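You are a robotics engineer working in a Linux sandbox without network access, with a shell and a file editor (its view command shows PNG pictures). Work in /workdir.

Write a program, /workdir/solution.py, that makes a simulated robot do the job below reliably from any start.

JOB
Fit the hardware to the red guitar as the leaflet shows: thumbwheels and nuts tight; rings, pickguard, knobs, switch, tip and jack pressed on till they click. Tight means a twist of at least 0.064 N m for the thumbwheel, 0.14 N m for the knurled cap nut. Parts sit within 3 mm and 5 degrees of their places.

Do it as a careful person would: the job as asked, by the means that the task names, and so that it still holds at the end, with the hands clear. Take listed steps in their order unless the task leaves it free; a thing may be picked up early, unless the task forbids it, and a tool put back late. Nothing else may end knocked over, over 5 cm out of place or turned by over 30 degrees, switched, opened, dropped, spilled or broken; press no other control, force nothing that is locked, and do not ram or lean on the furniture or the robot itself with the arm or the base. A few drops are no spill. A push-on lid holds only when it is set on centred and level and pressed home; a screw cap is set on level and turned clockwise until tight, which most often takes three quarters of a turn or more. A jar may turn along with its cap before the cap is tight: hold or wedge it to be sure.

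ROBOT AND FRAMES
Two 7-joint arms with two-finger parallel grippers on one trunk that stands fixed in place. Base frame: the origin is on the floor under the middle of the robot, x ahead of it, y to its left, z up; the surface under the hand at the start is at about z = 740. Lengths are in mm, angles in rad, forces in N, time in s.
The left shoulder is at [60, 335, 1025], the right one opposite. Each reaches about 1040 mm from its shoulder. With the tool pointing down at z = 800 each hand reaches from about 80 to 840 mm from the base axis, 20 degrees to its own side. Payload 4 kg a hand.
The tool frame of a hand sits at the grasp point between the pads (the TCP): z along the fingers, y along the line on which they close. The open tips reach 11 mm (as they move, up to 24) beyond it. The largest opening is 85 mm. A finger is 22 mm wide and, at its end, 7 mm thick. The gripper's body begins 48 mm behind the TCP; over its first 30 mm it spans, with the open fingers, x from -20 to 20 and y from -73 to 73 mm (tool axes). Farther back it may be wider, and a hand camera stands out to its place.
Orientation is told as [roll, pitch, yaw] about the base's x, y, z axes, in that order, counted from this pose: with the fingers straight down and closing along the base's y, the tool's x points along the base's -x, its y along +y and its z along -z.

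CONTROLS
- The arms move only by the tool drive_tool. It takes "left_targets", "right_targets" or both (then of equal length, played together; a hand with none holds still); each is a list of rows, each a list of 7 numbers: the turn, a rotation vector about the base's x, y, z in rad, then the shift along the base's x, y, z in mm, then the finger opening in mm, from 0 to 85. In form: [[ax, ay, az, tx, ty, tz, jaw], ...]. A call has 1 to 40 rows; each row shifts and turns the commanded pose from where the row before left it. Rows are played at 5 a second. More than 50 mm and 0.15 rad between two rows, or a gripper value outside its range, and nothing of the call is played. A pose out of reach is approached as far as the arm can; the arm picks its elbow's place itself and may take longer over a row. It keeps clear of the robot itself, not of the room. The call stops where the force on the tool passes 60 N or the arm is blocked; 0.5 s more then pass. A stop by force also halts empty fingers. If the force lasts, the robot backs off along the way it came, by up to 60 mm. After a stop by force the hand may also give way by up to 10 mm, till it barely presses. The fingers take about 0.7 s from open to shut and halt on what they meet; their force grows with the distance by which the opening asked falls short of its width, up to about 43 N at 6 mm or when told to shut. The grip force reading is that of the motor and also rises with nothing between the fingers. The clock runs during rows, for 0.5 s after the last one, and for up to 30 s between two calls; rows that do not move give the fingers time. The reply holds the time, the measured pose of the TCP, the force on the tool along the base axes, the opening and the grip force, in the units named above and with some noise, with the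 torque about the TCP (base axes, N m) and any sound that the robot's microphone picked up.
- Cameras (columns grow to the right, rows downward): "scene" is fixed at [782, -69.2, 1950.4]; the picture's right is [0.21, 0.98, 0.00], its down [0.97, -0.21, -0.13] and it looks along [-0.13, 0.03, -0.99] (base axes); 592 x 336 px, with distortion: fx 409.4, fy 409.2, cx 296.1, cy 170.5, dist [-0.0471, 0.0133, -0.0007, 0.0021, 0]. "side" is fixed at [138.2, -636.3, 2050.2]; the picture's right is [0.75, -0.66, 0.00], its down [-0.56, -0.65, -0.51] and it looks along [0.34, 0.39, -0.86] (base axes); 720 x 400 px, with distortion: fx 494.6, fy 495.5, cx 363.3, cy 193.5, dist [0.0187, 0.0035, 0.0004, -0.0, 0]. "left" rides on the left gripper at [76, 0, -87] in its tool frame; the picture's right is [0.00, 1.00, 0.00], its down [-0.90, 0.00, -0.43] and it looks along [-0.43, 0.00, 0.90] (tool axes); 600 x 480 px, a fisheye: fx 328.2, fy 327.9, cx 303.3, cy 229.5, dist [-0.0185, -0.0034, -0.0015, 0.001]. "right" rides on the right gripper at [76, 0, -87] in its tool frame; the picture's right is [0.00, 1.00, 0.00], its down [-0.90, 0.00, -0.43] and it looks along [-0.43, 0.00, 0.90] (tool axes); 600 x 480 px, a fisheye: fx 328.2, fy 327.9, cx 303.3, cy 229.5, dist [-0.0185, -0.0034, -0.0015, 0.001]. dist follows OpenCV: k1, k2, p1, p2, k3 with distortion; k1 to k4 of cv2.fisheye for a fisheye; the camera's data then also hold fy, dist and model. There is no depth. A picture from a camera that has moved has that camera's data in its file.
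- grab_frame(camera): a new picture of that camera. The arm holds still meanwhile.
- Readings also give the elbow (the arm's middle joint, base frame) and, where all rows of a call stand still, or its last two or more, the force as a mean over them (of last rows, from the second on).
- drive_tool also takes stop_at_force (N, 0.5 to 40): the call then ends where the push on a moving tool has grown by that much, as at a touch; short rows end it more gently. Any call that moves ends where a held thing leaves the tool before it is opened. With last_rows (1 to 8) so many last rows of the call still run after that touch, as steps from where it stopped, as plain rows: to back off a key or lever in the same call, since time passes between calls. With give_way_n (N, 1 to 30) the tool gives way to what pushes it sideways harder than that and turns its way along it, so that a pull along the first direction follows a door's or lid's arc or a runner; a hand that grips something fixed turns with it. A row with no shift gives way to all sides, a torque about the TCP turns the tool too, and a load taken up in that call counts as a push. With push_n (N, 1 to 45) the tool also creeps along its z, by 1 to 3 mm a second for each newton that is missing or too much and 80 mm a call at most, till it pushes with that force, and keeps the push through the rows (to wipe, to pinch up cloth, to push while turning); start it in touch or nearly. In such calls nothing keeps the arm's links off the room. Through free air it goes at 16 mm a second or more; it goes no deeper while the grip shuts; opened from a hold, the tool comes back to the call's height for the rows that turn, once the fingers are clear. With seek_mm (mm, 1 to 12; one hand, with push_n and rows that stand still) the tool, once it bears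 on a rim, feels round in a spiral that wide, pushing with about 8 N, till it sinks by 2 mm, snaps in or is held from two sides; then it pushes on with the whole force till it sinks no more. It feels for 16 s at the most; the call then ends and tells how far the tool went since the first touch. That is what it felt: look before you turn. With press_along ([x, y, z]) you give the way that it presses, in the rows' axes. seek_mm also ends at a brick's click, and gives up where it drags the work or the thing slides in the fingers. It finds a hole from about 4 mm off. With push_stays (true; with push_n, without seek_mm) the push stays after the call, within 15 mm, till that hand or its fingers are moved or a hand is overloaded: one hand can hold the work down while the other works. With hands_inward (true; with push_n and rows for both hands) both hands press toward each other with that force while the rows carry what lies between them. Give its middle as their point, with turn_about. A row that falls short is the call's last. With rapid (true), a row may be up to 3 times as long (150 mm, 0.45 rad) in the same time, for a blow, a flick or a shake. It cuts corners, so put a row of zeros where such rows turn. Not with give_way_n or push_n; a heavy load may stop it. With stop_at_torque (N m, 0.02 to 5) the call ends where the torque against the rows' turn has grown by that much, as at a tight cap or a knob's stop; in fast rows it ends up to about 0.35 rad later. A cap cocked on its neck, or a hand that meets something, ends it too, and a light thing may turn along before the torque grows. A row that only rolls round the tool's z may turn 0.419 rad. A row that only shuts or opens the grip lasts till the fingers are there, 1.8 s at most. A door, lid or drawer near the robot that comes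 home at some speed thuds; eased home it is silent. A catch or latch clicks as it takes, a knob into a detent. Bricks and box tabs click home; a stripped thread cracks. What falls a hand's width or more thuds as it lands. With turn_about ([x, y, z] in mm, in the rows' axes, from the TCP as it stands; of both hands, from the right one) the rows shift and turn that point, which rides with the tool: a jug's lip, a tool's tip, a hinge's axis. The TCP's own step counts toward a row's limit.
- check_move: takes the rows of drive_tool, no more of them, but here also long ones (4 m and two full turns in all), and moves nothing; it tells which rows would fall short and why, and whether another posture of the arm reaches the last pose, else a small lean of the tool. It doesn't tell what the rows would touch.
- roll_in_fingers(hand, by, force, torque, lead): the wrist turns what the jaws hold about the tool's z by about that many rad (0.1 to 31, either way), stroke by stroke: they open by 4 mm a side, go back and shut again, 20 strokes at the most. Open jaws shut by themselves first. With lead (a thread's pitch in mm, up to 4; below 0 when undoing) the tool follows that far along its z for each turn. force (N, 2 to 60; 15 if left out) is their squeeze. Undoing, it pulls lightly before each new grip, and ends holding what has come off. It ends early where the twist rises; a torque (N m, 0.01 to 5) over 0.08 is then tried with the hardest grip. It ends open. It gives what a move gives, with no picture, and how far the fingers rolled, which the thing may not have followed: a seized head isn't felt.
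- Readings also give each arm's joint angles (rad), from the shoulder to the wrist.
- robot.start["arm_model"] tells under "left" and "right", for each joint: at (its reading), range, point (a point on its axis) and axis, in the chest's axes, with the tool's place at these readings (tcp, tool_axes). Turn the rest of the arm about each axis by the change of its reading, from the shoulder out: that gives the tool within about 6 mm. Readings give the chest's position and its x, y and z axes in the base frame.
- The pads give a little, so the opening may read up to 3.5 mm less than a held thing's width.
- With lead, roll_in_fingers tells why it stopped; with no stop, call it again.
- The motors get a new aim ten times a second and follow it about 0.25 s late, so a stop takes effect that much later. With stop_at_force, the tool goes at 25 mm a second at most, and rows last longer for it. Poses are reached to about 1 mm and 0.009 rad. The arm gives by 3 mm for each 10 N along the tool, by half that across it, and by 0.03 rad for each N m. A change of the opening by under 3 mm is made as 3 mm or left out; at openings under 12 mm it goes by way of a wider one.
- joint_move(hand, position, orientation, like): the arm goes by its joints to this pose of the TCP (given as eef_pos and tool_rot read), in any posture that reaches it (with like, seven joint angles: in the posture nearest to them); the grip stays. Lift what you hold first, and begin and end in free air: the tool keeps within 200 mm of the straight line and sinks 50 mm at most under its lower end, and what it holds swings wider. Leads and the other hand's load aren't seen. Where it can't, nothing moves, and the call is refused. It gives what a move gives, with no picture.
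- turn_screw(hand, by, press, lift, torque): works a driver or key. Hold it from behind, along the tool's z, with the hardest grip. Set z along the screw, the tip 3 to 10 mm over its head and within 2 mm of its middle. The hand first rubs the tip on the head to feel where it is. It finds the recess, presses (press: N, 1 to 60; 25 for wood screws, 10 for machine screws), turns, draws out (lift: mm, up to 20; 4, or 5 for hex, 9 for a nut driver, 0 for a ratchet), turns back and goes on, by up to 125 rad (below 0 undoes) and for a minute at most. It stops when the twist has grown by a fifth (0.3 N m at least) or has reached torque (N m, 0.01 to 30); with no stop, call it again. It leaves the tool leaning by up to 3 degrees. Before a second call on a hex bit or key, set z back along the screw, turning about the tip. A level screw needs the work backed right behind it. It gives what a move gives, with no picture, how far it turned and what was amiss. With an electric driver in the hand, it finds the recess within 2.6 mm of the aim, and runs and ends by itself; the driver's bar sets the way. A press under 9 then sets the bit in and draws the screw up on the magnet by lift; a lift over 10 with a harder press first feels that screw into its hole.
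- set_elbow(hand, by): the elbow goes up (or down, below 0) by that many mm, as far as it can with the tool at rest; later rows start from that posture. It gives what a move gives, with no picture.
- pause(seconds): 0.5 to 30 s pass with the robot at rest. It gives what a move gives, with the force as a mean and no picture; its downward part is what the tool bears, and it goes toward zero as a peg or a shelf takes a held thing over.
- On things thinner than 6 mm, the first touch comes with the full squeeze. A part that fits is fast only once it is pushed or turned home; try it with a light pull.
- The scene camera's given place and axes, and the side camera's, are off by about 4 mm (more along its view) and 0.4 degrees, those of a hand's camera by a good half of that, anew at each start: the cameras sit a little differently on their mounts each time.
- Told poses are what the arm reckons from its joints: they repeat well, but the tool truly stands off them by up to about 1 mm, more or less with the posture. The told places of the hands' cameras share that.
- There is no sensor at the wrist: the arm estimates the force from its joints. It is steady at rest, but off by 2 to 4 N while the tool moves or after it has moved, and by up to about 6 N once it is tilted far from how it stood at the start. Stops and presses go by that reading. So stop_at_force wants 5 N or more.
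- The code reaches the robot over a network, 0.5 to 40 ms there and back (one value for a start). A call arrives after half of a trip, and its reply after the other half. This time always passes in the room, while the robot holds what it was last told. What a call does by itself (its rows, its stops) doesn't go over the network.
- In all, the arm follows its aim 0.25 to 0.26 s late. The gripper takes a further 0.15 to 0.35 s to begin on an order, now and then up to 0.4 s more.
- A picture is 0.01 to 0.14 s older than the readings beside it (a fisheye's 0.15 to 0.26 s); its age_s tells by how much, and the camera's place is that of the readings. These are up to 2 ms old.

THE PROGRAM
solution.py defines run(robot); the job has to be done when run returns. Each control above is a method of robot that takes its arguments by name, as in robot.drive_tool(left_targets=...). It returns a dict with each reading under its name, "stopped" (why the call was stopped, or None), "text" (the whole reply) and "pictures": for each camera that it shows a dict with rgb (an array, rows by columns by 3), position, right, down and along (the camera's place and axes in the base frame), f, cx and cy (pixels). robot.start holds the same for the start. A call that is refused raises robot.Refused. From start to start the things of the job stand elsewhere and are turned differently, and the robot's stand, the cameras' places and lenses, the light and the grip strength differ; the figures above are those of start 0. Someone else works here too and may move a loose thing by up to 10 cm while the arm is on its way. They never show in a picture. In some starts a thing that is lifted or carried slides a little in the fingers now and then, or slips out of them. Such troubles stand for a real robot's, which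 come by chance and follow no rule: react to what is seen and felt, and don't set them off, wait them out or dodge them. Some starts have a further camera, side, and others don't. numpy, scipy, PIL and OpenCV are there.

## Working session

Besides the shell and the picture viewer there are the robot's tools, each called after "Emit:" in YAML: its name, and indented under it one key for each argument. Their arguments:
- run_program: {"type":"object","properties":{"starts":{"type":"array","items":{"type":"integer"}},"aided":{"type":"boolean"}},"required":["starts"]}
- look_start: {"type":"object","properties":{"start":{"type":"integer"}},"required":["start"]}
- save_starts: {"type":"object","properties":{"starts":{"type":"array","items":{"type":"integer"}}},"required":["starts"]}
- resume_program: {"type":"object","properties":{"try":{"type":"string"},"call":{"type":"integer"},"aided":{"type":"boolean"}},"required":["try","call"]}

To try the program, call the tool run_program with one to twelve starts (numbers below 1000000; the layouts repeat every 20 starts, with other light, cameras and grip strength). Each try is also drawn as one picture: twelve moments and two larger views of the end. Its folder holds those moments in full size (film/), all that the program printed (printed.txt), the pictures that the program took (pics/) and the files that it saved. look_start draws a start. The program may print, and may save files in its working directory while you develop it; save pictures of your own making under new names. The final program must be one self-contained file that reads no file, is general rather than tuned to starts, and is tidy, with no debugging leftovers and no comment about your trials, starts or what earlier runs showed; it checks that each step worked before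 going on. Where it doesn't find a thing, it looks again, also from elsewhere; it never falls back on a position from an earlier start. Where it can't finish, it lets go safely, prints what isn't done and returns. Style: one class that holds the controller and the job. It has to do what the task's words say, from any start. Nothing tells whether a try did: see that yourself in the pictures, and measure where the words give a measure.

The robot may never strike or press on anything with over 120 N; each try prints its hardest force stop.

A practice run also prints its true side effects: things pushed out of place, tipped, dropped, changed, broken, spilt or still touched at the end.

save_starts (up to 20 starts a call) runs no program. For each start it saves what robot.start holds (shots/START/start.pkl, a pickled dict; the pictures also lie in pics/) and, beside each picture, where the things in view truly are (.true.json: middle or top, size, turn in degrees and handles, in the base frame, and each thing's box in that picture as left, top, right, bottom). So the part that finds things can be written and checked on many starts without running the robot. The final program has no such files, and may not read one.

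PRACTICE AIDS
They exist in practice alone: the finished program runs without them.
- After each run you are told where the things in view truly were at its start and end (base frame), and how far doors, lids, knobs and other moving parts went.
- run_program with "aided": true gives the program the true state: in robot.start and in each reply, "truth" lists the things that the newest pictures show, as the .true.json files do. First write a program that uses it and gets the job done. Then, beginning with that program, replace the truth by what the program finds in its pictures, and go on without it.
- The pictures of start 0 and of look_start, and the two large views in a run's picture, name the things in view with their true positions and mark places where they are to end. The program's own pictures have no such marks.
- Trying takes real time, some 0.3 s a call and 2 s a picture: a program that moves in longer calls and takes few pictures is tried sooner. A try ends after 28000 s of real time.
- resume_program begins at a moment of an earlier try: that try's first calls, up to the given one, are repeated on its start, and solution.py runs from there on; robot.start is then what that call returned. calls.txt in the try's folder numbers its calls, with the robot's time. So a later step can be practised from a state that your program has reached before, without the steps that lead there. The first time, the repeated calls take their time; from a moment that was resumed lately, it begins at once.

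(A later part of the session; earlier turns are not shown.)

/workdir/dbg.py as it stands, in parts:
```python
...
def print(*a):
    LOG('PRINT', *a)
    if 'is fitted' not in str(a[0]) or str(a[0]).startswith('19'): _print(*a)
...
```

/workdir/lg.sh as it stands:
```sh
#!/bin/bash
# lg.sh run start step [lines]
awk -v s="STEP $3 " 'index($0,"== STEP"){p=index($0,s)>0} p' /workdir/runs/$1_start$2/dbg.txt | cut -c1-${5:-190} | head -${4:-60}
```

Emit:
run_program:
  starts: [51,52,55,56,57,58,59,40,54,49,47,53]

```text
start 51: the program ran to its end; ended at 2448 s after 1237 calls; force stops 0; side effects: none; picture: runs/023_start51/film.png
truly, at the start (base frame, mm): painted guitar middle [508.0, 45.0, 773.0], turned -89.0 degrees; covered pickup middle [386.0, 399.0, 763.0], turned -112.0 degrees; twin-coil pickup middle [433.0, 566.0, 755.0], turned -24.0 degrees; slim pickup middle [413.0, 317.0, 763.0], turned 8.0 degrees; control plate middle [552.0, 314.0, 764.0], turned 175.0 degrees; saddle bridge middle [447.0, -264.0, 755.0], turned 5.0 degrees; tailpiece bar middle [567.0, -213.0, 756.0], turned 115.0 degrees; pickup ring middle [600.0, 526.0, 750.0], turned -37.0 degrees; pickup ring middle [504.0, 392.0, 752.0], turned -90.0 degrees; control knob middle [486.0, -277.0, 756.0], turned -90.0 degrees; control knob middle [468.0, -348.0, 756.0], turned -127.0 degrees; control knob middle [407.0, -308.0, 756.0], turned 97.0 degrees; pickguard middle [775.0, 375.0, 746.0], turned -24.0 degrees; thumbwheel middle [385.0, -270.0, 752.0], turned 5.0 degrees; knurled cap nut middle [592.0, -320.0, 755.0], turned -137.0 degrees; thumbwheel middle [649.0, -316.0, 752.0], turned -79.0 degrees
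truly, at the end (base frame, mm): painted guitar middle [507.0, 44.0, 773.0], turned -89.0 degrees; covered pickup middle [507.0, 130.0, 781.0], turned -89.0 degrees; twin-coil pickup middle [508.0, 21.0, 781.0], turned -89.0 degrees; slim pickup middle [508.0, 75.0, 781.0], turned 91.0 degrees; control plate middle [397.0, -50.0, 787.0], turned -89.0 degrees; saddle bridge middle [508.0, -29.0, 799.0], turned -89.0 degrees; tailpiece bar middle [509.0, -75.0, 792.0], turned 91.0 degrees; pickup ring middle [506.0, 130.0, 788.0], turned -89.0 degrees; pickup ring middle [508.0, 20.0, 788.0], turned -89.0 degrees; control knob middle [398.0, -100.0, 801.0], turned -36.0 degrees; control knob middle [397.0, -50.0, 801.0], turned -71.0 degrees; control knob middle [396.0, 0.0, 801.0], turned 132.0 degrees; pickguard middle [422.0, 113.0, 790.0], turned -89.0 degrees; thumbwheel middle [545.0, -29.0, 788.0], turned 46.0 degrees; knurled cap nut middle [468.0, -76.0, 803.0], turned -168.0 degrees; thumbwheel middle [471.0, -30.0, 788.0], turned -42.0 degrees
The thumbwheel: it has slid in the fingers
The thumbwheel: it has slid in the fingers
The thumbwheel: it has slid in the fingers
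The thumbwheel: it has slid in the fingers
The thumbwheel: it has slid in the fingers
The cap nut: it has slid in the fingers
The cap nut: it has slid in the fingers
The cap nut: it has slid in the fingers
The cap nut: it has slid in the fingers
The cap nut: it has slid in the fingers
The cap nut: it has slid in the fingers
The cap nut: it has slid in the fingers
The cap nut: it has slid in the fingers
The control plate: it has slid in the fingers
The control plate: it has slid in the fingers
The switch tip: it has slid in the fingers
The switch tip: it has slid in the fingers
The switch tip: it has slid in the fingers
The switch tip: it has slid in the fingers
The switch tip: it has slid in the fingers
The switch tip: it has slid in the fingers
19 of 19: the switch tip is fitted

start 52: the program ran to its end; ended at 1873 s after 758 calls; force stops 0; side effects: none; picture: runs/023_start52/film.png
truly, at the start (base frame, mm): painted guitar middle [537.0, -42.0, 773.0], turned -91.0 degrees; covered pickup middle [407.0, 437.0, 760.0], turned 151.0 degrees; twin-coil pickup middle [433.0, 323.0, 763.0], turned 12.0 degrees; slim pickup middle [547.0, 458.0, 755.0], turned -113.0 degrees; control plate middle [657.0, 212.0, 764.0], turned 176.0 degrees; saddle bridge middle [533.0, -574.0, 747.0], turned 33.0 degrees; tailpiece bar middle [620.0, -315.0, 756.0], turned -91.0 degrees; pickup ring middle [554.0, 372.0, 752.0], turned -90.0 degrees; pickup ring middle [554.0, 292.0, 752.0], turned -90.0 degrees; control knob middle [547.0, -373.0, 756.0], turned -91.0 degrees; control knob middle [524.0, -446.0, 756.0], turned 56.0 degrees; control knob middle [478.0, -438.0, 756.0], turned -151.0 degrees; pickguard middle [731.0, 315.0, 749.0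], turned 118.0 degrees; thumbwheel middle [603.0, -401.0, 752.0], turned 138.0 degrees; knurled cap nut middle [593.0, -447.0, 755.0], turned 131.0 degrees; thumbwheel middle [665.0, -374.0, 752.0], turned 27.0 degrees
truly, at the end (base frame, mm): painted guitar middle [534.0, -48.0, 773.0], turned -92.0 degrees; covered pickup middle [537.0, 39.0, 781.0], turned 88.0 degrees; twin-coil pickup middle [534.0, -72.0, 781.0], turned 88.0 degrees; slim pickup middle [536.0, -17.0, 781.0], turned -91.0 degrees; control plate middle [421.0, -136.0, 787.0], turned -92.0 degrees; saddle bridge middle [533.0, -121.0, 799.0], turned 88.0 degrees; tailpiece bar middle [531.0, -167.0, 792.0], turned -92.0 degrees; pickup ring middle [534.0, -71.0, 788.0], turned -92.0 degrees; pickup ring middle [537.0, 39.0, 788.0], turned -92.0 degrees; control knob middle [423.0, -86.0, 801.0], turned -21.0 degrees; control knob middle [467.0, -166.0, 793.0], turned 28.0 degrees; control knob middle [421.0, -136.0, 801.0], turned -74.0 degrees; pickguard middle [452.0, 25.0, 790.0], turned -92.0 degrees; thumbwheel middle [495.0, -120.0, 788.0], turned 162.0 degrees; knurled cap nut middle [571.0, -168.0, 803.0], turned 162.0 degrees; thumbwheel middle [569.0, -122.0, 788.0], turned 60.0 degrees
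The covered pickup: it has slid in the fingers
The slim pickup: it has slid in the fingers
The control knob: it slipped out of the fingers
Not done (no control knob is to be seen): control knob, jack, switch, switch tip

start 55: the program ran to its end; ended at 2489 s after 1302 calls; force stops 0; side effects: none; picture: runs/023_start55/film.png
truly, at the start (base frame, mm): painted guitar middle [533.0, 8.0, 773.0], turned -93.0 degrees; covered pickup middle [585.0, 561.0, 755.0], turned 99.0 degrees; twin-coil pickup middle [464.0, 321.0, 763.0], turned 2.0 degrees; slim pickup middle [400.0, 419.0, 763.0], turned 139.0 degrees; control plate middle [611.0, 268.0, 764.0], turned 0.0 degrees; saddle bridge middle [456.0, -275.0, 755.0], turned -90.0 degrees; tailpiece bar middle [611.0, -275.0, 756.0], turned -90.0 degrees; pickup ring middle [554.0, 422.0, 752.0], turned -90.0 degrees; pickup ring middle [554.0, 342.0, 752.0], turned -90.0 degrees; control knob middle [539.0, -335.0, 756.0], turned -90.0 degrees; control knob middle [638.0, -333.0, 756.0], turned 144.0 degrees; control knob middle [422.0, -442.0, 748.0], turned -174.0 degrees; pickguard middle [657.0, 452.0, 752.0], turned 108.0 degrees; thumbwheel middle [443.0, -353.0, 752.0], turned -118.0 degrees; knurled cap nut middle [623.0, -446.0, 747.0], turned 10.0 degrees; thumbwheel middle [627.0, -498.0, 744.0], turned 22.0 degrees
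truly, at the end (base frame, mm): painted guitar middle [534.0, 8.0, 773.0], turned -93.0 degrees; covered pickup middle [538.0, 95.0, 781.0], turned 87.0 degrees; twin-coil pickup middle [533.0, -15.0, 781.0], turned 87.0 degrees; slim pickup middle [536.0, 40.0, 781.0], turned 87.0 degrees; control plate middle [419.0, -77.0, 787.0], turned -93.0 degrees; saddle bridge middle [531.0, -65.0, 799.0], turned -93.0 degrees; tailpiece bar middle [528.0, -111.0, 792.0], turned -93.0 degrees; pickup ring middle [533.0, -15.0, 788.0], turned -92.0 degrees; pickup ring middle [538.0, 95.0, 788.0], turned -93.0 degrees; control knob middle [419.0, -77.0, 801.0], turned -41.0 degrees; control knob middle [416.0, -127.0, 801.0], turned 165.0 degrees; control knob middle [421.0, -27.0, 801.0], turned -170.0 degrees; pickguard middle [452.0, 82.0, 790.0], turned -93.0 degrees; thumbwheel middle [567.0, -67.0, 788.0], turned -92.0 degrees; knurled cap nut middle [487.0, -109.0, 803.0], turned -16.0 degrees; thumbwheel middle [493.0, -63.0, 788.0], turned 78.0 degrees
The cap nut: it has slid in the fingers
The cap nut: it has slid in the fingers
The cap nut: it has slid in the fingers
The cap nut: it has slid in the fingers
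The cap nut: it has slid in the fingers
The cap nut: it has slid in the fingers
The cap nut: it has slid in the fingers
The cap nut: it has slid in the fingers
The twin-coil pickup: it is no longer where it was seen
The switch tip: it has slid in the fingers
The switch tip: it has slid in the fingers
The switch tip: it has slid in the fingers
The switch tip: it has slid in the fingers
The switch tip: it has slid in the fingers
The switch tip: it has slid in the fingers
The switch tip: it has slid in the fingers
The switch tip: it has slid in the fingers
The switch tip: it has slid in the fingers
The switch tip: it has slid in the fingers
The switch tip: it has slid in the fingers
The switch tip: it has slid in the fingers
The switch tip: it has slid in the fingers
The switch tip: it has slid in the fingers
The switch tip: it has slid in the fingers
Not done (the switch tip could not be fitted): switch tip

start 56: the program ran to its end; ended at 2217 s after 1023 calls; force stops 0; side effects: none; picture: runs/023_start56/film.png
truly, at the start (base frame, mm): painted guitar middle [536.0, 92.0, 773.0], turned -91.0 degrees; covered pickup middle [670.0, 465.0, 763.0], turned -59.0 degrees; twin-coil pickup middle [370.0, 550.0, 755.0], turned -177.0 degrees; slim pickup middle [427.0, 399.0, 763.0], turned 104.0 degrees; control plate middle [641.0, 360.0, 764.0], turned 178.0 degrees; saddle bridge middle [414.0, -359.0, 751.0], turned 166.0 degrees; tailpiece bar middle [591.0, -171.0, 756.0], turned 66.0 degrees; pickup ring middle [700.0, 565.0, 750.0], turned -22.0 degrees; pickup ring middle [564.0, 437.0, 752.0], turned -88.0 degrees; control knob middle [539.0, -235.0, 756.0], turned -90.0 degrees; control knob middle [582.0, -386.0, 748.0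], turned 123.0 degrees; control knob middle [691.0, -182.0, 756.0], turned 149.0 degrees; pickguard middle [517.0, 637.0, 746.0], turned 177.0 degrees; thumbwheel middle [414.0, -211.0, 752.0], turned -1.0 degrees; knurled cap nut middle [442.0, -277.0, 755.0], turned -91.0 degrees; thumbwheel middle [502.0, -324.0, 752.0], turned -64.0 degrees
truly, at the end (base frame, mm): painted guitar middle [536.0, 92.0, 773.0], turned -91.0 degrees; covered pickup middle [538.0, 178.0, 781.0], turned -91.0 degrees; twin-coil pickup middle [536.0, 69.0, 781.0], turned 89.0 degrees; slim pickup middle [537.0, 124.0, 781.0], turned 89.0 degrees; control plate middle [424.0, 3.0, 787.0], turned -91.0 degrees; saddle bridge middle [535.0, 18.0, 799.0], turned 89.0 degrees; tailpiece bar middle [534.0, -27.0, 792.0], turned 89.0 degrees; pickup ring middle [536.0, 69.0, 788.0], turned -91.0 degrees; pickup ring middle [538.0, 178.0, 788.0], turned -91.0 degrees; control knob middle [424.0, 3.0, 801.0], turned -63.0 degrees; control knob middle [425.0, 53.0, 801.0], turned 161.0 degrees; control knob middle [423.0, -47.0, 801.0], turned 177.0 degrees; pickguard middle [453.0, 164.0, 790.0], turned -91.0 degrees; thumbwheel middle [572.0, 18.0, 788.0], turned 23.0 degrees; knurled cap nut middle [493.0, -27.0, 803.0], turned -90.0 degrees; thumbwheel middle [498.0, 19.0, 788.0], turned -16.0 degrees
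The cap nut: it has slid in the fingers
The cap nut: it has slid in the fingers
The covered pickup: it slipped out of the fingers
The twin-coil pickup: it has slid in the fingers
The twin-coil pickup: the arm stopped in row 4 (left hand): the held thing left the tool; the commanded pose is now the measured one
The twin-coil pickup: it slipped out of the fingers
The twin-coil pickup: the arm stopped in row 1 (right hand): the held thing left the tool; the commanded pose is now the measured one
The twin-coil pickup: it slipped out of the fingers
The pickguard: it has slid in the fingers
The pickguard: it has slid in the fingers
The switch tip: it has slid in the fingers
The switch tip: it has slid in the fingers
The switch tip: it has slid in the fingers
19 of 19: the switch tip is fitted

start 57: the program ran to its end; ended at 2091 s after 964 calls; force stops 0; side effects: none; picture: runs/023_start57/film.png
truly, at the start (base frame, mm): painted guitar middle [491.0, 110.0, 773.0], turned -92.0 degrees; covered pickup middle [517.0, 570.0, 760.0], turned 92.0 degrees; twin-coil pickup middle [391.0, 448.0, 763.0], turned -90.0 degrees; slim pickup middle [317.0, 452.0, 755.0], turned -14.0 degrees; control plate middle [402.0, 581.0, 761.0], turned 63.0 degrees; saddle bridge middle [367.0, -381.0, 747.0], turned 40.0 degrees; tailpiece bar middle [624.0, -292.0, 756.0], turned 83.0 degrees; pickup ring middle [734.0, 380.0, 744.0], turned 47.0 degrees; pickup ring middle [504.0, 442.0, 752.0], turned -90.0 degrees; control knob middle [489.0, -235.0, 756.0], turned -90.0 degrees; control knob middle [585.0, -398.0, 748.0], turned 179.0 degrees; control knob middle [428.0, -279.0, 756.0], turned 105.0 degrees; pickguard middle [632.0, 571.0, 749.0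], turned 156.0 degrees; thumbwheel middle [490.0, -414.0, 744.0], turned 38.0 degrees; knurled cap nut middle [454.0, -231.0, 755.0], turned 83.0 degrees; thumbwheel middle [377.0, -291.0, 752.0], turned -90.0 degrees
truly, at the end (base frame, mm): painted guitar middle [491.0, 109.0, 773.0], turned -92.0 degrees; covered pickup middle [494.0, 196.0, 781.0], turned 88.0 degrees; twin-coil pickup middle [490.0, 86.0, 781.0], turned -92.0 degrees; slim pickup middle [491.0, 141.0, 781.0], turned -93.0 degrees; control plate middle [376.0, 23.0, 787.0], turned -92.0 degrees; saddle bridge middle [487.0, 37.0, 799.0], turned -93.0 degrees; tailpiece bar middle [486.0, -10.0, 792.0], turned 88.0 degrees; pickup ring middle [490.0, 86.0, 788.0], turned -92.0 degrees; pickup ring middle [494.0, 196.0, 788.0], turned -92.0 degrees; control knob middle [375.0, -27.0, 801.0], turned -47.0 degrees; control knob middle [378.0, 73.0, 801.0], turned -79.0 degrees; control knob middle [376.0, 23.0, 801.0], turned 144.0 degrees; pickguard middle [409.0, 183.0, 790.0], turned -92.0 degrees; thumbwheel middle [525.0, 35.0, 788.0], turned 56.0 degrees; knurled cap nut middle [527.0, -12.0, 803.0], turned 133.0 degrees; thumbwheel middle [451.0, 38.0, 788.0], turned -45.0 degrees
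The thumbwheel: it has slid in the fingers
The cap nut: it has slid in the fingers
The cap nut: it has slid in the fingers
The cap nut: it has slid in the fingers
The cap nut: it has slid in the fingers
The cap nut: it has slid in the fingers
The covered pickup: it has slid in the fingers
The slim pickup: it has slid in the fingers
The control plate: it does not sit on its seat
19 of 19: the switch tip is fitted

start 58: the program ran to its end; ended at 2771 s after 1467 calls; force stops 0; side effects: none; picture: runs/023_start58/film.png
truly, at the start (base frame, mm): painted guitar middle [653.0, -2.0, 773.0], turned -97.0 degrees; covered pickup middle [504.0, 436.0, 763.0], turned 66.0 degrees; twin-coil pickup middle [541.0, 324.0, 763.0], turned -33.0 degrees; slim pickup middle [545.0, 531.0, 755.0], turned 169.0 degrees; control plate middle [711.0, 268.0, 764.0], turned 0.0 degrees; saddle bridge middle [508.0, -284.0, 755.0], turned -95.0 degrees; tailpiece bar middle [734.0, -275.0, 756.0], turned 99.0 degrees; pickup ring middle [744.0, 493.0, 749.0], turned 37.0 degrees; pickup ring middle [654.0, 342.0, 752.0], turned -90.0 degrees; control knob middle [639.0, -335.0, 756.0], turned -90.0 degrees; control knob middle [528.0, -461.0, 748.0], turned 175.0 degrees; control knob middle [879.0, -318.0, 748.0], turned -166.0 degrees; pickguard middle [905.0, 346.0, 746.0], turned 149.0 degrees; thumbwheel middle [634.0, -277.0, 752.0], turned -114.0 degrees; knurled cap nut middle [546.0, -370.0, 755.0], turned -78.0 degrees; thumbwheel middle [870.0, -273.0, 744.0], turned 141.0 degrees
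truly, at the end (base frame, mm): painted guitar middle [653.0, -2.0, 773.0], turned -97.0 degrees; covered pickup middle [663.0, 84.0, 781.0], turned 83.0 degrees; twin-coil pickup middle [651.0, -25.0, 781.0], turned -97.0 degrees; slim pickup middle [656.0, 29.0, 781.0], turned 83.0 degrees; control plate middle [532.0, -80.0, 787.0], turned -96.0 degrees; saddle bridge middle [644.0, -75.0, 799.0], turned -97.0 degrees; tailpiece bar middle [638.0, -120.0, 792.0], turned 84.0 degrees; pickup ring middle [650.0, -25.0, 788.0], turned 83.0 degrees; pickup ring middle [663.0, 84.0, 788.0], turned -97.0 degrees; control knob middle [532.0, -80.0, 801.0], turned -48.0 degrees; control knob middle [537.0, -30.0, 801.0], turned -129.0 degrees; control knob middle [526.0, -130.0, 801.0], turned -1.0 degrees; pickguard middle [577.0, 78.0, 790.0], turned -97.0 degrees; thumbwheel middle [681.0, -79.0, 788.0], turned -78.0 degrees; knurled cap nut middle [679.0, -125.0, 803.0], turned -170.0 degrees; thumbwheel middle [607.0, -70.0, 788.0], turned -134.0 degrees
The thumbwheel: it has slid in the fingers
The thumbwheel: it has slid in the fingers
The thumbwheel: it has slid in the fingers
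The cap nut: it has slid in the fingers
The cap nut: it has slid in the fingers
The cap nut: it has slid in the fingers
The cap nut: it has slid in the fingers
The pickguard: the arm stopped in row 7 (left hand): the held thing left the tool; the commanded pose is now the measured one
The pickguard: it slipped out of the fingers
The control knob: it slipped out of the fingers
The switch: it slipped out of the fingers
The switch tip: it has slid in the fingers
The switch tip: it has slid in the fingers
The switch tip: it has slid in the fingers
The switch tip: it has slid in the fingers
The switch tip: it has slid in the fingers
The switch tip: it has slid in the fingers
The switch tip: it has slid in the fingers
The switch tip: it has slid in the fingers
The switch tip: it has slid in the fingers
The switch tip: it has slid in the fingers
The switch tip: it has slid in the fingers
The switch tip: it has slid in the fingers
The switch tip: it has slid in the fingers
The switch tip: it has slid in the fingers
The switch tip: it has slid in the fingers
Not done (the switch tip could not be fitted): switch tip

start 59: the program ran to its end; ended at 2117 s after 920 calls; force stops 0; side effects: none; picture: runs/023_start59/film.png
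truly, at the start (base frame, mm): painted guitar middle [446.0, 104.0, 773.0], turned -90.0 degrees; covered pickup middle [333.0, 612.0, 755.0], turned -65.0 degrees; twin-coil pickup middle [283.0, 440.0, 760.0], turned 1.0 degrees; slim pickup middle [373.0, 528.0, 763.0], turned 174.0 degrees; control plate middle [719.0, 448.0, 757.0], turned 98.0 degrees; saddle bridge middle [329.0, -160.0, 755.0], turned -117.0 degrees; tailpiece bar middle [511.0, -175.0, 756.0], turned -90.0 degrees; pickup ring middle [440.0, 632.0, 744.0], turned -61.0 degrees; pickup ring middle [454.0, 442.0, 752.0], turned -90.0 degrees; control knob middle [439.0, -235.0, 756.0], turned -90.0 degrees; control knob middle [427.0, -176.0, 756.0], turned -66.0 degrees; control knob middle [365.0, -383.0, 748.0], turned -142.0 degrees; pickguard middle [500.0, 511.0, 754.0], turned 179.0 degrees; thumbwheel middle [411.0, -397.0, 744.0], turned 22.0 degrees; knurled cap nut middle [327.0, -229.0, 755.0], turned 175.0 degrees; thumbwheel middle [449.0, -322.0, 752.0], turned -108.0 degrees
truly, at the end (base frame, mm): painted guitar middle [447.0, 103.0, 773.0], turned -90.0 degrees; covered pickup middle [447.0, 189.0, 781.0], turned -90.0 degrees; twin-coil pickup middle [447.0, 80.0, 781.0], turned -90.0 degrees; slim pickup middle [446.0, 134.0, 781.0], turned -90.0 degrees; control plate middle [335.0, 12.0, 787.0], turned -90.0 degrees; saddle bridge middle [446.0, 30.0, 799.0], turned 90.0 degrees; tailpiece bar middle [446.0, -17.0, 792.0], turned -90.0 degrees; pickup ring middle [447.0, 190.0, 788.0], turned -90.0 degrees; pickup ring middle [447.0, 80.0, 788.0], turned -90.0 degrees; control knob middle [335.0, 12.0, 801.0], turned -43.0 degrees; control knob middle [336.0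, -38.0, 801.0], turned -19.0 degrees; control knob middle [335.0, 62.0, 801.0], turned -112.0 degrees; pickguard middle [362.0, 174.0, 790.0], turned -90.0 degrees; thumbwheel middle [483.0, 30.0, 788.0], turned 30.0 degrees; knurled cap nut middle [405.0, -16.0, 803.0], turned -164.0 degrees; thumbwheel middle [409.0, 30.0, 788.0], turned -67.0 degrees
The cap nut: the arm does not get there
The cap nut: the arm does not get there
The cap nut: the arm does not get there
The cap nut: the arm does not get there
The cap nut: the arm does not get there
The cap nut: the arm does not get there
The cap nut: the arm does not get there
The cap nut: the arm does not get there
The cap nut: the arm does not get there
The cap nut: the arm does not get there
The cap nut: it has slid in the fingers
The slim pickup: it slipped out of the fingers
The jack: it slipped out of the fingers
19 of 19: the switch tip is fitted

start 40: the program ran to its end; ended at 1931 s after 872 calls; force stops 0; side effects: none; picture: runs/023_start40/film.png
truly, at the start (base frame, mm): painted guitar middle [676.0, -52.0, 773.0], turned -89.0 degrees; covered pickup middle [501.0, 391.0, 763.0], turned 115.0 degrees; twin-coil pickup middle [653.0, 370.0, 763.0], turned -128.0 degrees; slim pickup middle [534.0, 260.0, 763.0], turned -54.0 degrees; control plate middle [711.0, 218.0, 764.0], turned 0.0 degrees; saddle bridge middle [556.0, -325.0, 755.0], turned -90.0 degrees; tailpiece bar middle [876.0, -352.0, 748.0], turned -148.0 degrees; pickup ring middle [692.0, 498.0, 744.0], turned -87.0 degrees; pickup ring middle [654.0, 292.0, 752.0], turned -90.0 degrees; control knob middle [639.0, -385.0, 756.0], turned -90.0 degrees; control knob middle [743.0, -406.0, 756.0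], turned -174.0 degrees; control knob middle [522.0, -551.0, 748.0], turned 158.0 degrees; pickguard middle [813.0, 311.0, 752.0], turned -166.0 degrees; thumbwheel middle [558.0, -366.0, 752.0], turned 158.0 degrees; knurled cap nut middle [803.0, -448.0, 755.0], turned -134.0 degrees; thumbwheel middle [580.0, -430.0, 752.0], turned -153.0 degrees
truly, at the end (base frame, mm): painted guitar middle [676.0, -53.0, 773.0], turned -89.0 degrees; covered pickup middle [674.0, 34.0, 781.0], turned 92.0 degrees; twin-coil pickup middle [677.0, -77.0, 781.0], turned -89.0 degrees; slim pickup middle [675.0, -21.0, 781.0], turned -88.0 degrees; control plate middle [666.0, 255.0, 764.0], turned -15.0 degrees; saddle bridge middle [678.0, -126.0, 799.0], turned -89.0 degrees; tailpiece bar middle [679.0, -172.0, 792.0], turned 92.0 degrees; pickup ring middle [674.0, 34.0, 788.0], turned -88.0 degrees; pickup ring middle [676.0, -76.0, 788.0], turned -89.0 degrees; control knob middle [639.0, -385.0, 756.0], turned -90.0 degrees; control knob middle [743.0, -406.0, 756.0], turned -174.0 degrees; control knob middle [522.0, -551.0, 748.0], turned 158.0 degrees; pickguard middle [589.0, 15.0, 790.0], turned -89.0 degrees; thumbwheel middle [641.0, -127.0, 788.0], turned 165.0 degrees; knurled cap nut middle [638.0, -173.0, 803.0], turned -61.0 degrees; thumbwheel middle [715.0, -125.0, 788.0], turned -76.0 degrees
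The tailpiece bar: it is no longer where it was seen
The cap nut: it has slid in the fingers
Not done (the control plate could not be fitted): control plate, control knob, control knob, control knob, jack, switch, switch tip

start 54: the program ran to its end; ended at 1198 s after 478 calls; force stops 0; side effects: none; picture: runs/023_start54/film.png
truly, at the start (base frame, mm): painted guitar middle [646.0, -56.0, 773.0], turned -90.0 degrees; covered pickup middle [553.0, 197.0, 763.0], turned -86.0 degrees; twin-coil pickup middle [608.0, 494.0, 755.0], turned -132.0 degrees; slim pickup middle [946.0, 240.0, 755.0], turned 126.0 degrees; control plate middle [695.0, 204.0, 764.0], turned -1.0 degrees; saddle bridge middle [509.0, -340.0, 755.0], turned 97.0 degrees; tailpiece bar middle [711.0, -325.0, 756.0], turned -90.0 degrees; pickup ring middle [726.0, 454.0, 744.0], turned -102.0 degrees; pickup ring middle [640.0, 280.0, 752.0], turned -91.0 degrees; control knob middle [639.0, -385.0, 756.0], turned -90.0 degrees; control knob middle [736.0, -407.0, 756.0], turned -89.0 degrees; control knob middle [706.0, -449.0, 756.0], turned 133.0 degrees; pickguard middle [750.0, 320.0, 754.0], turned -91.0 degrees; thumbwheel middle [521.0, -441.0, 752.0], turned -113.0 degrees; knurled cap nut middle [763.0, -450.0, 755.0], turned 76.0 degrees; thumbwheel middle [601.0, -553.0, 744.0], turned -89.0 degrees
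truly, at the end (base frame, mm): painted guitar middle [648.0, -60.0, 773.0], turned -90.0 degrees; covered pickup middle [553.0, 197.0, 763.0], turned -86.0 degrees; twin-coil pickup middle [608.0, 494.0, 755.0], turned -132.0 degrees; slim pickup middle [946.0, 240.0, 755.0], turned 126.0 degrees; control plate middle [695.0, 204.0, 764.0], turned -1.0 degrees; saddle bridge middle [648.0, -133.0, 799.0], turned 90.0 degrees; tailpiece bar middle [649.0, -178.0, 792.0], turned -90.0 degrees; pickup ring middle [726.0, 454.0, 744.0], turned -102.0 degrees; pickup ring middle [640.0, 280.0, 752.0], turned -91.0 degrees; control knob middle [639.0, -384.0, 756.0], turned -90.0 degrees; control knob middle [736.0, -406.0, 756.0], turned -89.0 degrees; control knob middle [706.0, -448.0, 756.0], turned 134.0 degrees; pickguard middle [750.0, 320.0, 754.0], turned -91.0 degrees; thumbwheel middle [611.0, -133.0, 788.0], turned -103.0 degrees; knurled cap nut middle [612.0, -209.0, 794.0], turned -172.0 degrees; thumbwheel middle [685.0, -133.0, 788.0], turned -55.0 degrees
The thumbwheel: it has slid in the fingers
The thumbwheel: it has slid in the fingers
The cap nut: it has slid in the fingers
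The cap nut: it has slid in the fingers
The cap nut: it slipped out of the fingers
Not done (no cap nut is to be seen): cap nut, covered pickup, slim pickup, twin-coil pickup, pickup ring, pickup ring, pickguard, control plate, control knob, control knob, control knob, jack, switch, switch tip

start 49: the program ran to its end; ended at 3000 s after 736 calls; force stops 0; side effects: none; picture: runs/023_start49/film.png
truly, at the start (base frame, mm): painted guitar middle [515.0, 46.0, 773.0], turned -91.0 degrees; covered pickup middle [323.0, 379.0, 755.0], turned -170.0 degrees; twin-coil pickup middle [611.0, 453.0, 763.0], turned 16.0 degrees; slim pickup middle [320.0, 511.0, 755.0], turned -6.0 degrees; control plate middle [549.0, 554.0, 757.0], turned -8.0 degrees; saddle bridge middle [399.0, -223.0, 755.0], turned -90.0 degrees; tailpiece bar middle [554.0, -223.0, 756.0], turned -90.0 degrees; pickup ring middle [399.0, 614.0, 744.0], turned -143.0 degrees; pickup ring middle [518.0, 385.0, 752.0], turned -88.0 degrees; control knob middle [482.0, -283.0, 756.0], turned -90.0 degrees; control knob middle [539.0, -307.0, 756.0], turned 80.0 degrees; control knob middle [361.0, -436.0, 748.0], turned -15.0 degrees; pickguard middle [798.0, 353.0, 746.0], turned -117.0 degrees; thumbwheel middle [357.0, -313.0, 752.0], turned 26.0 degrees; knurled cap nut middle [558.0, -264.0, 755.0], turned 76.0 degrees; thumbwheel middle [374.0, -383.0, 748.0], turned -179.0 degrees
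truly, at the end (base frame, mm): painted guitar middle [515.0, 45.0, 773.0], turned -91.0 degrees; covered pickup middle [323.0, 379.0, 755.0], turned -170.0 degrees; twin-coil pickup middle [611.0, 453.0, 763.0], turned 16.0 degrees; slim pickup middle [320.0, 511.0, 755.0], turned -6.0 degrees; control plate middle [549.0, 554.0, 757.0], turned -8.0 degrees; saddle bridge middle [399.0, -223.0, 755.0], turned -90.0 degrees; tailpiece bar middle [554.0, -223.0, 756.0], turned -90.0 degrees; pickup ring middle [399.0, 614.0, 744.0], turned -143.0 degrees; pickup ring middle [518.0, 385.0, 752.0], turned -88.0 degrees; control knob middle [482.0, -283.0, 756.0], turned -90.0 degrees; control knob middle [539.0, -307.0, 756.0], turned 80.0 degrees; control knob middle [361.0, -436.0, 748.0], turned -15.0 degrees; pickguard middle [798.0, 353.0, 746.0], turned -117.0 degrees; thumbwheel middle [551.0, -29.0, 788.0], turned -26.0 degrees; knurled cap nut middle [558.0, -264.0, 755.0], turned 76.0 degrees; thumbwheel middle [476.0, -27.0, 788.0], turned -33.0 degrees
The thumbwheel: it has slid in the fingers
The thumbwheel: it has slid in the fingers
The thumbwheel: it has slid in the fingers
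The thumbwheel: it did not come fast
The thumbwheel: it did not come fast
The thumbwheel: it did not come fast
The thumbwheel: it did not come fast
The thumbwheel: it did not come fast
The thumbwheel: it did not come fast
The thumbwheel: it did not come fast
The thumbwheel: it did not come fast
The thumbwheel: it did not come fast
The thumbwheel: it did not come fast
The thumbwheel: it did not come fast
The thumbwheel: it did not come fast
The thumbwheel: it did not come fast
CAP

start 47: the program ran to its end; ended at 2980 s after 1421 calls; force stops 0; side effects: none; picture: runs/023_start47/film.png
truly, at the start (base frame, mm): painted guitar middle [644.0, 96.0, 773.0], turned -89.0 degrees; covered pickup middle [498.0, 567.0, 760.0], turned -122.0 degrees; twin-coil pickup middle [543.0, 470.0, 763.0], turned -9.0 degrees; slim pickup middle [533.0, 380.0, 763.0], turned -69.0 degrees; control plate middle [685.0, 365.0, 764.0], turned -166.0 degrees; saddle bridge middle [809.0, -218.0, 754.0], turned 87.0 degrees; tailpiece bar middle [773.0, -163.0, 756.0], turned -64.0 degrees; pickup ring middle [631.0, 639.0, 744.0], turned 15.0 degrees; pickup ring middle [661.0, 436.0, 752.0], turned -86.0 degrees; control knob middle [639.0, -235.0, 756.0], turned -90.0 degrees; control knob middle [831.0, -262.0, 748.0], turned -98.0 degrees; control knob middle [636.0, -323.0, 756.0], turned 153.0 degrees; pickguard middle [870.0, 427.0, 746.0], turned 121.0 degrees; thumbwheel middle [538.0, -245.0, 752.0], turned 65.0 degrees; knurled cap nut middle [559.0, -339.0, 750.0], turned -3.0 degrees; thumbwheel middle [660.0, -391.0, 744.0], turned 13.0 degrees
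truly, at the end (base frame, mm): painted guitar middle [639.0, 94.0, 773.0], turned -92.0 degrees; covered pickup middle [641.0, 180.0, 781.0], turned -92.0 degrees; twin-coil pickup middle [638.0, 70.0, 781.0], turned 88.0 degrees; slim pickup middle [640.0, 125.0, 781.0], turned -92.0 degrees; control plate middle [526.0, 6.0, 787.0], turned -92.0 degrees; saddle bridge middle [636.0, 21.0, 799.0], turned 88.0 degrees; tailpiece bar middle [635.0, -25.0, 792.0], turned -92.0 degrees; pickup ring middle [641.0, 180.0, 788.0], turned 88.0 degrees; pickup ring middle [638.0, 70.0, 788.0], turned -92.0 degrees; control knob middle [524.0, -44.0, 801.0], turned -72.0 degrees; control knob middle [527.0, 56.0, 801.0], turned -75.0 degrees; control knob middle [526.0, 6.0, 801.0], turned -144.0 degrees; pickguard middle [555.0, 166.0, 790.0], turned -92.0 degrees; thumbwheel middle [600.0, 21.0, 788.0], turned 122.0 degrees; knurled cap nut middle [594.0, -24.0, 803.0], turned 171.0 degrees; thumbwheel middle [674.0, 19.0, 788.0], turned 23.0 degrees
The thumbwheel: it has slid in the fingers
The thumbwheel: it has slid in the fingers
The cap nut: it has slid in the fingers
The cap nut: it has slid in the fingers
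The cap nut: it has slid in the fingers
The cap nut: it has slid in the fingers
The cap nut: it has slid in the fingers
The cap nut: it has slid in the fingers
The switch tip: it has slid in the fingers
The switch tip: it has slid in the fingers
The switch tip: it has slid in the fingers
The switch tip: it has slid in the fingers
The switch tip: it has slid in the fingers
The switch tip: it has slid in the fingers
The switch tip: it has slid in the fingers
The switch tip: it has slid in the fingers
The switch tip: it has slid in the fingers
The switch tip: it has slid in the fingers
The switch tip: it has slid in the fingers
The switch tip: it has slid in the fingers
The switch tip: it has slid in the fingers
The switch tip: it has slid in the fingers
The switch tip: it has slid in the fingers
Not done (the switch tip could not be fitted): switch tip

start 53: the program ran to its end; ended at 2096 s after 933 calls; force stops 0; side effects: none; picture: runs/023_start53/film.png
truly, at the start (base frame, mm): painted guitar middle [448.0, 54.0, 773.0], turned -94.0 degrees; covered pickup middle [410.0, 488.0, 763.0], turned -176.0 degrees; twin-coil pickup middle [360.0, 602.0, 755.0], turned -92.0 degrees; slim pickup middle [329.0, 348.0, 763.0], turned 127.0 degrees; control plate middle [511.0, 318.0, 764.0], turned 0.0 degrees; saddle bridge middle [415.0, -223.0, 755.0], turned -108.0 degrees; tailpiece bar middle [683.0, -282.0, 748.0], turned -62.0 degrees; pickup ring middle [527.0, 583.0, 744.0], turned 106.0 degrees; pickup ring middle [454.0, 392.0, 752.0], turned -90.0 degrees; control knob middle [439.0, -285.0, 756.0], turned -90.0 degrees; control knob middle [380.0, -450.0, 748.0], turned 31.0 degrees; control knob middle [489.0, -227.0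, 756.0], turned -90.0 degrees; pickguard middle [724.0, 374.0, 746.0], turned -155.0 degrees; thumbwheel middle [473.0, -450.0, 744.0], turned 76.0 degrees; knurled cap nut middle [551.0, -296.0, 755.0], turned -90.0 degrees; thumbwheel middle [320.0, -242.0, 752.0], turned 129.0 degrees
truly, at the end (base frame, mm): painted guitar middle [438.0, 57.0, 773.0], turned -94.0 degrees; covered pickup middle [444.0, 143.0, 781.0], turned -94.0 degrees; twin-coil pickup middle [436.0, 33.0, 781.0], turned -94.0 degrees; slim pickup middle [439.0, 89.0, 781.0], turned 86.0 degrees; control plate middle [499.0, 361.0, 764.0], turned -30.0 degrees; saddle bridge middle [434.0, -16.0, 799.0], turned -94.0 degrees; tailpiece bar middle [431.0, -62.0, 792.0], turned -94.0 degrees; pickup ring middle [436.0, 33.0, 788.0], turned 86.0 degrees; pickup ring middle [444.0, 143.0, 788.0], turned -94.0 degrees; control knob middle [439.0, -285.0, 756.0], turned -90.0 degrees; control knob middle [380.0, -450.0, 748.0], turned 31.0 degrees; control knob middle [489.0, -227.0, 756.0], turned -90.0 degrees; pickguard middle [358.0, 132.0, 790.0], turned -94.0 degrees; thumbwheel middle [470.0, -19.0, 788.0], turned -156.0 degrees; knurled cap nut middle [471.0, -65.0, 803.0], turned -145.0 degrees; thumbwheel middle [396.0, -14.0, 788.0], turned 139.0 degrees
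The thumbwheel: it has slid in the fingers
The thumbwheel: it has slid in the fingers
The thumbwheel: it has slid in the fingers
The thumbwheel: it has slid in the fingers
The cap nut: it has slid in the fingers
The cap nut: it has slid in the fingers
The cap nut: it has slid in the fingers
Not done (the control plate could not be fitted): control plate, control knob, control knob, control knob, jack, switch, switch tip
```

```bash
cd /workdir
python - <<'E'
import re,glob,collections
import numpy as np
R=collections.defaultdict(list)
for run in ('022','023'):
  for f in sorted(glob.glob('/workdir/runs/%s_start*/dbg.txt'%run)):
    s=f.split('start')[1].split('/')[0]; name=None; L=open(f).read().split('\n'); last=None
    for i,l in enumerate(L):
        m=re.search(r'== STEP \d+ (.*) cpu',l)
        if m: name=m[1]
        if ' width ' in l: last=None
        m=re.match(r'(\d+) \d+ +load slid (\S+) (\S+) \[(.*?)\] \[(.*?)\]',l)
        if m and float(m[2])>2 and last is None:
            last=1; R[name].append('%s/%s %s [%s] r%s'%(s,m[1],m[3],m[4],m[5].split()[1]))
for k,v in R.items(): print(k,len(v),' | '.join(v[:40:max(1,len(v)//9)]))
E
```

```text
switch tip 96 20/745 0.49 [8.6 0.1 4.7] r2.0 | 20/1026 0.52 [8.2 -0.0 3.8] r3.1 | 34/731 0.55 [8.8 -0.3 5.6] r1.3 | 34/1011 0.54 [8.6 -0.4 5.2] r0.9
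twin-coil pickup 2 21/335 0.65 [1.5 -0.0 4.5] r-2.2 | 56/395 0.74 [0.6 0.1 3.5] r1.3
pickguard 7 21/438 0.59 [0.2 -2.1 -2.6] r-0.1 | 24/464 0.63 [0.3 -2.2 0.7] r-0.5 | 40/507 0.81 [-0.6 -1.7 2.1] r-0.0 | 55/628 0.67 [0.0 -2.7 0.2] r0.2 | 56/585 0.80 [0.2 0.5 -2.3] r-0.1 | 56/609 0.79 [-0.0 -0.5 -2.7] r0.2 | 58/681 0.54 [0.2 1.6 2.0] r0.2
tailpiece bar 1 22/190 0.54 [5.1 -0.7 6.2] r-5.2
cap nut 41 40/285 0.68 [-2.4 -0.2 2.1] r-1.7 | 47/404 0.62 [-1.4 -0.0 1.9] r-3.1 | 51/323 0.82 [-2.1 -0.1 2.0] r-3.2 | 51/435 0.80 [-1.9 -0.2 1.9] r-3.4 | 53/309 0.60 [-1.2 0.1 2.1] r-2.7 | 54/324 0.74 [-1.7 -0.1 1.9] r-3.1 | 55/267 0.69 [-1.2 -0.2 2.0] r-3.4 | 55/386 0.70 [-1.4 -0.1 2.1] r-2.9 | 57/238 0.77 [-1.4 0.1 2.0] r-3.0 | 58/291 0.51 [-0.8 0.0 4.7] r-3.6
thumbwheel 22 47/58 0.70 [-1.2 -0.2 3.0] r1.2 | 47/114 0.67 [-2.1 -0.2 2.4] r2.8 | 49/88 0.74 [-2.0 0.1 2.5] r2.7 | 49/234 0.55 [-2.0 -0.1 2.4] r0.9 | 51/87 0.73 [-2.0 -0.1 2.8] r1.9 | 51/177 0.72 [-2.1 -0.1 2.5] r1.5 | 53/61 0.63 [-1.9 -0.1 3.0] r0.9 | 53/157 0.68 [-2.1 0.0 2.7] r1.5 | 54/58 0.67 [-1.8 -0.0 2.9] r2.1 | 57/95 0.68 [-1.9 0.1 2.6] r1.4 | 58/90 0.67 [-2.2 0.0 2.6] r1.4
control plate 2 51/802 0.63 [0.5 -0.2 -2.3] r0.7 | 51/826 0.64 [0.1 0.0 -2.1] r0.8
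covered pickup 2 52/285 0.66 [-0.6 0.0 5.7] r-1.5 | 57/442 0.58 [-0.3 0.3 5.6] r0.2
slim pickup 2 52/333 0.77 [0.3 -0.0 2.9] r0.2 | 57/491 0.70 [2.1 -0.0 0.4] r1.5
```

```bash
cd /workdir && ./lg.sh 023 40 13 14 200; echo; ./lg.sh 023 53 13 8 200; echo; ./lg.sh 023 49 2 60 170 | tail -32; echo; ./lg.sh 023 59 5 12 200;  ./lg.sh 023 59 6 12 200
```

```text
540 1407 == STEP 13 control plate cpu 40.44
545 1416  inspect control plate [711.7 217.8 762.8] y1 t1 s0.26 -> control plate [710.8 217.6 764.3] y-0 t0 s0.28 [5.7 8.3 6.0 -10.0 2.7] ['contr t0 y180 0.23']
545 1416  pick left pitch -7.50 cost 0.03 open 45.60 to [666.0 254.0 748.0]
551 1426    width 32.00 held [-2.2 -0.0 32.7]
556 1431    load slid 0.20 0.56 [-0.1 -0.1 -0.1] [0.4 -0.0 -0.2]
559 1437    set down control plate [666.7 254.6 764.3] y-15 t0 s2.00
565 1448  inspect control plate [666.7 254.6 764.3] y-15 t0 s2.00 -> control plate [667.0 254.6 764.3] y-14 t0 s0.29 [5.7 8.2 6.2 -10.0 0.3] ['contr t0 y166 0.24']
565 1448  pick left pitch 0.00 cost 0.01 open 45.60 to [666.0 254.0 748.0]
571 1458    width 32.00 held [-0.3 -0.0 33.7]
576 1462    load slid 0.40 0.51 [-0.2 -0.3 -0.2] [0.7 -0.6 -0.1]
580 1469    set down control plate [665.7 254.0 764.3] y-15 t0 s2.00
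586 1480  inspect control plate [665.7 254.0 764.3] y-15 t0 s2.00 -> control plate [665.8 254.3 764.3] y-15 t0 s0.30 [5.4 8.1 6.8 -10.0 1.3] ['contr t0 y165 0.25']
586 1480  pick left pitch -0.00 cost 0.01 open 45.60 to [666.0 254.0 748.0]
592 1491    width 32.00 held [0.3 -0.0 33.4]

610 1570 == STEP 13 control plate cpu 38.69
614 1578  inspect control plate [510.2 317.8 764.8] y0 t2 s0.28 -> control plate [510.5 318.6 764.3] y0 t0 s0.27 [5.4 8.3 6.2 -10.0 5.5] ['contr t1 y180 0.22']
614 1578  pick left pitch -0.00 cost 0.00 open 45.60 to [498.3 361.3 748.0]
620 1589    width 31.90 held [0.5 -0.0 33.6]
625 1594    load slid 0.46 0.49 [-0.3 -0.2 -0.1] [0.4 0.4 -0.3]
628 1600    set down control plate [498.1 361.7 764.3] y-30 t0 s2.00
634 1610  inspect control plate [498.1 361.7 764.3] y-30 t0 s2.00 -> control plate [498.6 362.1 764.3] y-30 t0 s0.32 [5.6 8.4 6.7 -10.0 1.8] ['contr t1 y150 0.27']
634 1610  pick left pitch -0.00 cost 0.00 open 45.60 to [498.3 361.3 748.0]

299 679    rolled 6.00 3 by 6.00 [69.8 -36.4 25.7] [0.3, 1.2, 1.3]
301 711    rolled 6.00 3 by 6.00 [69.7 -36.8 27.0] [0.3, 1.2, 1.6]
303 743    rolled 6.00 3 by 6.00 [69.6 -37.1 26.3] [-0.2, 1.2, 0.6]
305 778    confirm
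305 778 PRINT The thumbwheel: it did not come fast
313 788  inspect thumbwheel [477.0 -27.7 788.0] y109 t0 s2.00 -> thumbwheel [476.8 -26.8 788.0] y105 t0 s0.21 [5.3 5.2 8.5 5.2 30.0] []
313 788  pick right pitch 0.00 cost 0.00 open 31.80 to seat
319 797    width 16.80 held [-0.4 0.0 26.5]
324 800    load slid 0.35 0.71 [-0.3 -0.1 -0.0] [-0.1 0.0 0.0]
324 800    guitar 0.76 [0.0 -0.0 -0.0]
326 802    load slid 0.34 0.66 [-0.3 -0.0 -0.0] [-0.1 -0.0 0.0]
326 802    guitar 0.74 [-0.4 0.4 -0.1]
329 808    push 6  [69.3 -37.2 -0.0] [-0.1, 1.8, 5.2]
331 809    rolled 6.00 3 by 6.00 [69.0 -36.8 26.7] [0.1, 1.7, 1.3]
333 832    rolled 6.00 3 by 6.00 [69.8 -37.4 27.2] [-0.3, 1.1, 0.4]
335 864    rolled 6.00 3 by 6.00 [70.3 -36.7 25.8] [1.0, -0.5, 0.6]
337 896    rolled 6.00 4 by 6.00 [70.0 -37.4 27.1] [3.5, 0.5, -1.9]
339 929    rolled 6.00 4 by 6.00 [71.1 -38.1 25.2] [0.6, 2.0, 0.3]
341 964    confirm
341 964 PRINT The thumbwheel: it did not come fast
349 974  inspect thumbwheel [476.3 -26.5 788.0] y100 t0 s2.00 -> thumbwheel [476.1 -27.5 788.0] y101 t0 s0.22 [5.2 5.4 8.3 5.9 30.0] []
349 974  pick right pitch -0.00 cost 0.00 open 31.80 to seat
355 983    width 18.00 held [0.0 0.0 26.3]
360 987    load slid 0.12 0.64 [-0.1 -0.1 0.0] [0.0 0.1 -0.0]
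360 987    guitar 0.77 [0.2 -0.3 -0.2]
362 988    load slid 0.12 0.61 [-0.1 -0.1 0.0] [0.0 0.2 0.0]
362 988    guitar 0.77 [-0.1 0.1 0.4]
365 994    push 6  [70.2 -36.5 -0.1] [0.7, 2.1, 6.0]
367 995    rolled 6.00 3 by 6.00 [70.6 -36.3 26.6] [0.7, 1.0, 0.1]
369 1018    rolled 6.00 3 by 6.00 [70.5 -37.3 26.0] [-0.6, 0.4, 1.8]
371 1050    rolled 6.00 4 by 6.00 [70.0 -37.0 26.4] [0.0, 2.6, 0.2]
373 1083    rolled 6.00 4 by 6.00 [69.7 -37.4 26.0] [1.0, 2.6, -0.5]

160 426 == STEP 5 cap nut cpu 22.66
168 438  inspect cap nut [511.4 -367.8 746.5] y3 t1 s0.51 -> cap nut [510.7 -367.6 747.0] y3 t0 s0.48 [6.6 7.7 9.3 -10.0 4.1] ['cap n t179 y30 0.21']
168 438  pick right pitch 0.00 cost 0.00 open 34.80 to seat
175 448    width 20.80 held [-0.6 0.0 31.7]
180 455    load slid 0.34 0.59 [-0.3 0.0 0.0] [0.0 -0.1 -0.0]
180 455    guitar 0.62 [-0.1 0.0 0.2]
182 456    load slid 0.29 0.52 [-0.3 0.0 -0.0] [0.1 -0.1 -0.0]
182 456    guitar 0.60 [0.5 0.1 0.0]
185 461    push 6  [115.9 40.8 17.8] [-3.3, -2.6, 5.5]
187 462    rolled 16.58 6 by 25.00 [116.4 41.0 47.7] [-0.3, -1.1, 0.6]
189 525    rolled 15.71 6 by 25.00 [116.3 41.4 44.8] [-2.1, 0.0, -0.1]
191 598    stopped the twist at the wrist rose to the torque asked for
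196 661 == STEP 6 cap nut cpu 23.94
203 671  inspect cap nut [326.6 -228.6 754.5] y3 t2 s0.38 -> cap nut [326.8 -229.1 755.0] y0 t0 s0.38 [6.3 7.6 7.8 -10.0 1.5] ['cap n t179 y-44 0.18']
203 671  pick left pitch 0.00 cost 0.02 open 34.80 to seat
211 688 PRINT The cap nut: the arm does not get there
219 703  inspect cap nut [326.8 -229.1 755.0] y0 t0 s0.38 -> cap nut [326.7 -228.7 755.0] y0 t0 s0.38 [6.5 7.7 7.7 -10.0 4.4] ['cap n t179 y157 0.17']
219 703  pick left pitch 0.00 cost 0.02 open 34.80 to seat
227 720 PRINT The cap nut: the arm does not get there
235 736  inspect cap nut [326.7 -228.7 755.0] y0 t0 s0.38 -> cap nut [326.5 -228.8 755.0] y-2 t0 s0.38 [6.2 7.7 7.9 -10.0 3.2] ['cap n t179 y127 0.17']
235 736  pick left pitch 0.00 cost 0.02 open 34.80 to seat
243 752 PRINT The cap nut: the arm does not get there
251 768  inspect cap nut [326.5 -228.8 755.0] y-2 t0 s0.38 -> cap nut [326.6 -228.7 755.0] y-2 t0 s0.39 [6.4 7.7 7.9 -10.0 1.0] ['cap n t179 y145 0.18']
251 768  pick left pitch 0.00 cost 0.02 open 34.80 to seat
```

```bash
cd /workdir && ./lg.sh 023 49 1 60 150 | tail -9; ./lg.sh 023 49 2 400 150 | grep -n -m1 "did not come" ; ./lg.sh 023 49 2 400 150 | awk '/push 6/{p=1} p' | head -14; echo; grep -h "heard" runs/023_start*/dbg.txt | awk '{$1="";$2="";print}' | sort | uniq -c; grep -h "stopped" runs/02[23]_start*/dbg.txt | awk '{$1="";$2="";print}' | sed 's/[0-9.-]\+/N/g' | cut -c1-170 | sort | uniq -c | sort -rn | head -20; cat runs/023_start49/calls.txt | sed -n '272,284p' | cut -c1-200
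```

```text
154 257    push 6  [69.9 36.9 2.9] [-2.5, 2.4, 6.9]
156 258    rolled 14.84 6 by 23.60 [70.3 37.1 26.9] [0.3, 1.0, -0.1]
158 320    stopped the twist at the wrist rose to the torque asked for
158 320    rolled 3.94 4 by 8.80 [70.0 36.5 26.8] [0.4, 0.5, 1.0]
160 358    stopped the twist at the wrist rose to the torque asked for
160 358    rolled 0.04 2 by 6.00 [69.8 36.8 26.5] [-0.2, 1.0, 0.2]
163 373    guitar 0.79 [-0.2 0.4 0.0]
163 373    confirm 0.55 [0.1 0.2 -0.2] 0.00
163 373 PRINT 1 of 19: the thumbwheel is fitted
33:305 778 PRINT The thumbwheel: it did not come fast
293 623    push 6  [70.1 -36.8 0.1] [0.2, 0.4, 5.7]
295 624    rolled 6.62 3 by 6.60 [69.3 -36.4 26.2] [1.5, 0.7, 0.3]
297 647    rolled 6.00 3 by 6.00 [69.5 -37.5 26.8] [1.6, -0.2, 0.9]
299 679    rolled 6.00 3 by 6.00 [69.8 -36.4 25.7] [0.3, 1.2, 1.3]
301 711    rolled 6.00 3 by 6.00 [69.7 -36.8 27.0] [0.3, 1.2, 1.6]
303 743    rolled 6.00 3 by 6.00 [69.6 -37.1 26.3] [-0.2, 1.2, 0.6]
305 778    confirm
305 778 PRINT The thumbwheel: it did not come fast
313 788  inspect thumbwheel [477.0 -27.7 788.0] y109 t0 s2.00 -> thumbwheel [476.8 -26.8 788.0] y105 t0 s0.21 [5.3 5.2 8.5 5.2 30.0] []
313 788  pick right pitch 0.00 cost 0.00 open 31.80 to seat
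319 797    width 16.80 held [-0.4 0.0 26.5]
324 800    load slid 0.35 0.71 [-0.3 -0.1 -0.0] [-0.1 0.0 0.0]
324 800    guitar 0.76 [0.0 -0.0 -0.0]
326 802    load slid 0.34 0.66 [-0.3 -0.0 -0.0] [-0.1 -0.0 0.0]

     71   heard snap
    184   stopped the twist at the wrist rose to the torque asked for
     13   stopped stopped in row N (right hand): it sank and bears again, or is held from two sides; the commanded pose is now the measured one
     10   stopped stopped in row N (right hand): the held thing left the tool; the commanded pose is now the measured one
      8   stopped stopped in row N (left hand): it sank and bears again, or is held from two sides; the commanded pose is now the measured one
      5   stopped stopped in row N (left hand): the held thing left the tool; the commanded pose is now the measured one
      1   PRINT The twinNcoil pickup: the arm stopped in row N (right hand): the held thing left the tool; the commanded pose is now the measured one
      1   PRINT The twinNcoil pickup: the arm stopped in row N (left hand): the held thing left the tool; the commanded pose is now the measured one
      1   PRINT The pickguard: the arm stopped in row N (left hand): the held thing left the tool; the commanded pose is now the measured one
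272 591.5 s grab_frame
273 592.4 s drive_tool
274 597.5 s drive_tool
275 598.6 s drive_tool
276 598.6 s grab_frame
277 599.5 s drive_tool
278 601.4 s drive_tool
279 602.5 s drive_tool
280 602.5 s grab_frame
281 604.2 s drive_tool
282 606.7 s drive_tool
283 608.4 s drive_tool
284 609.7 s drive_tool
```

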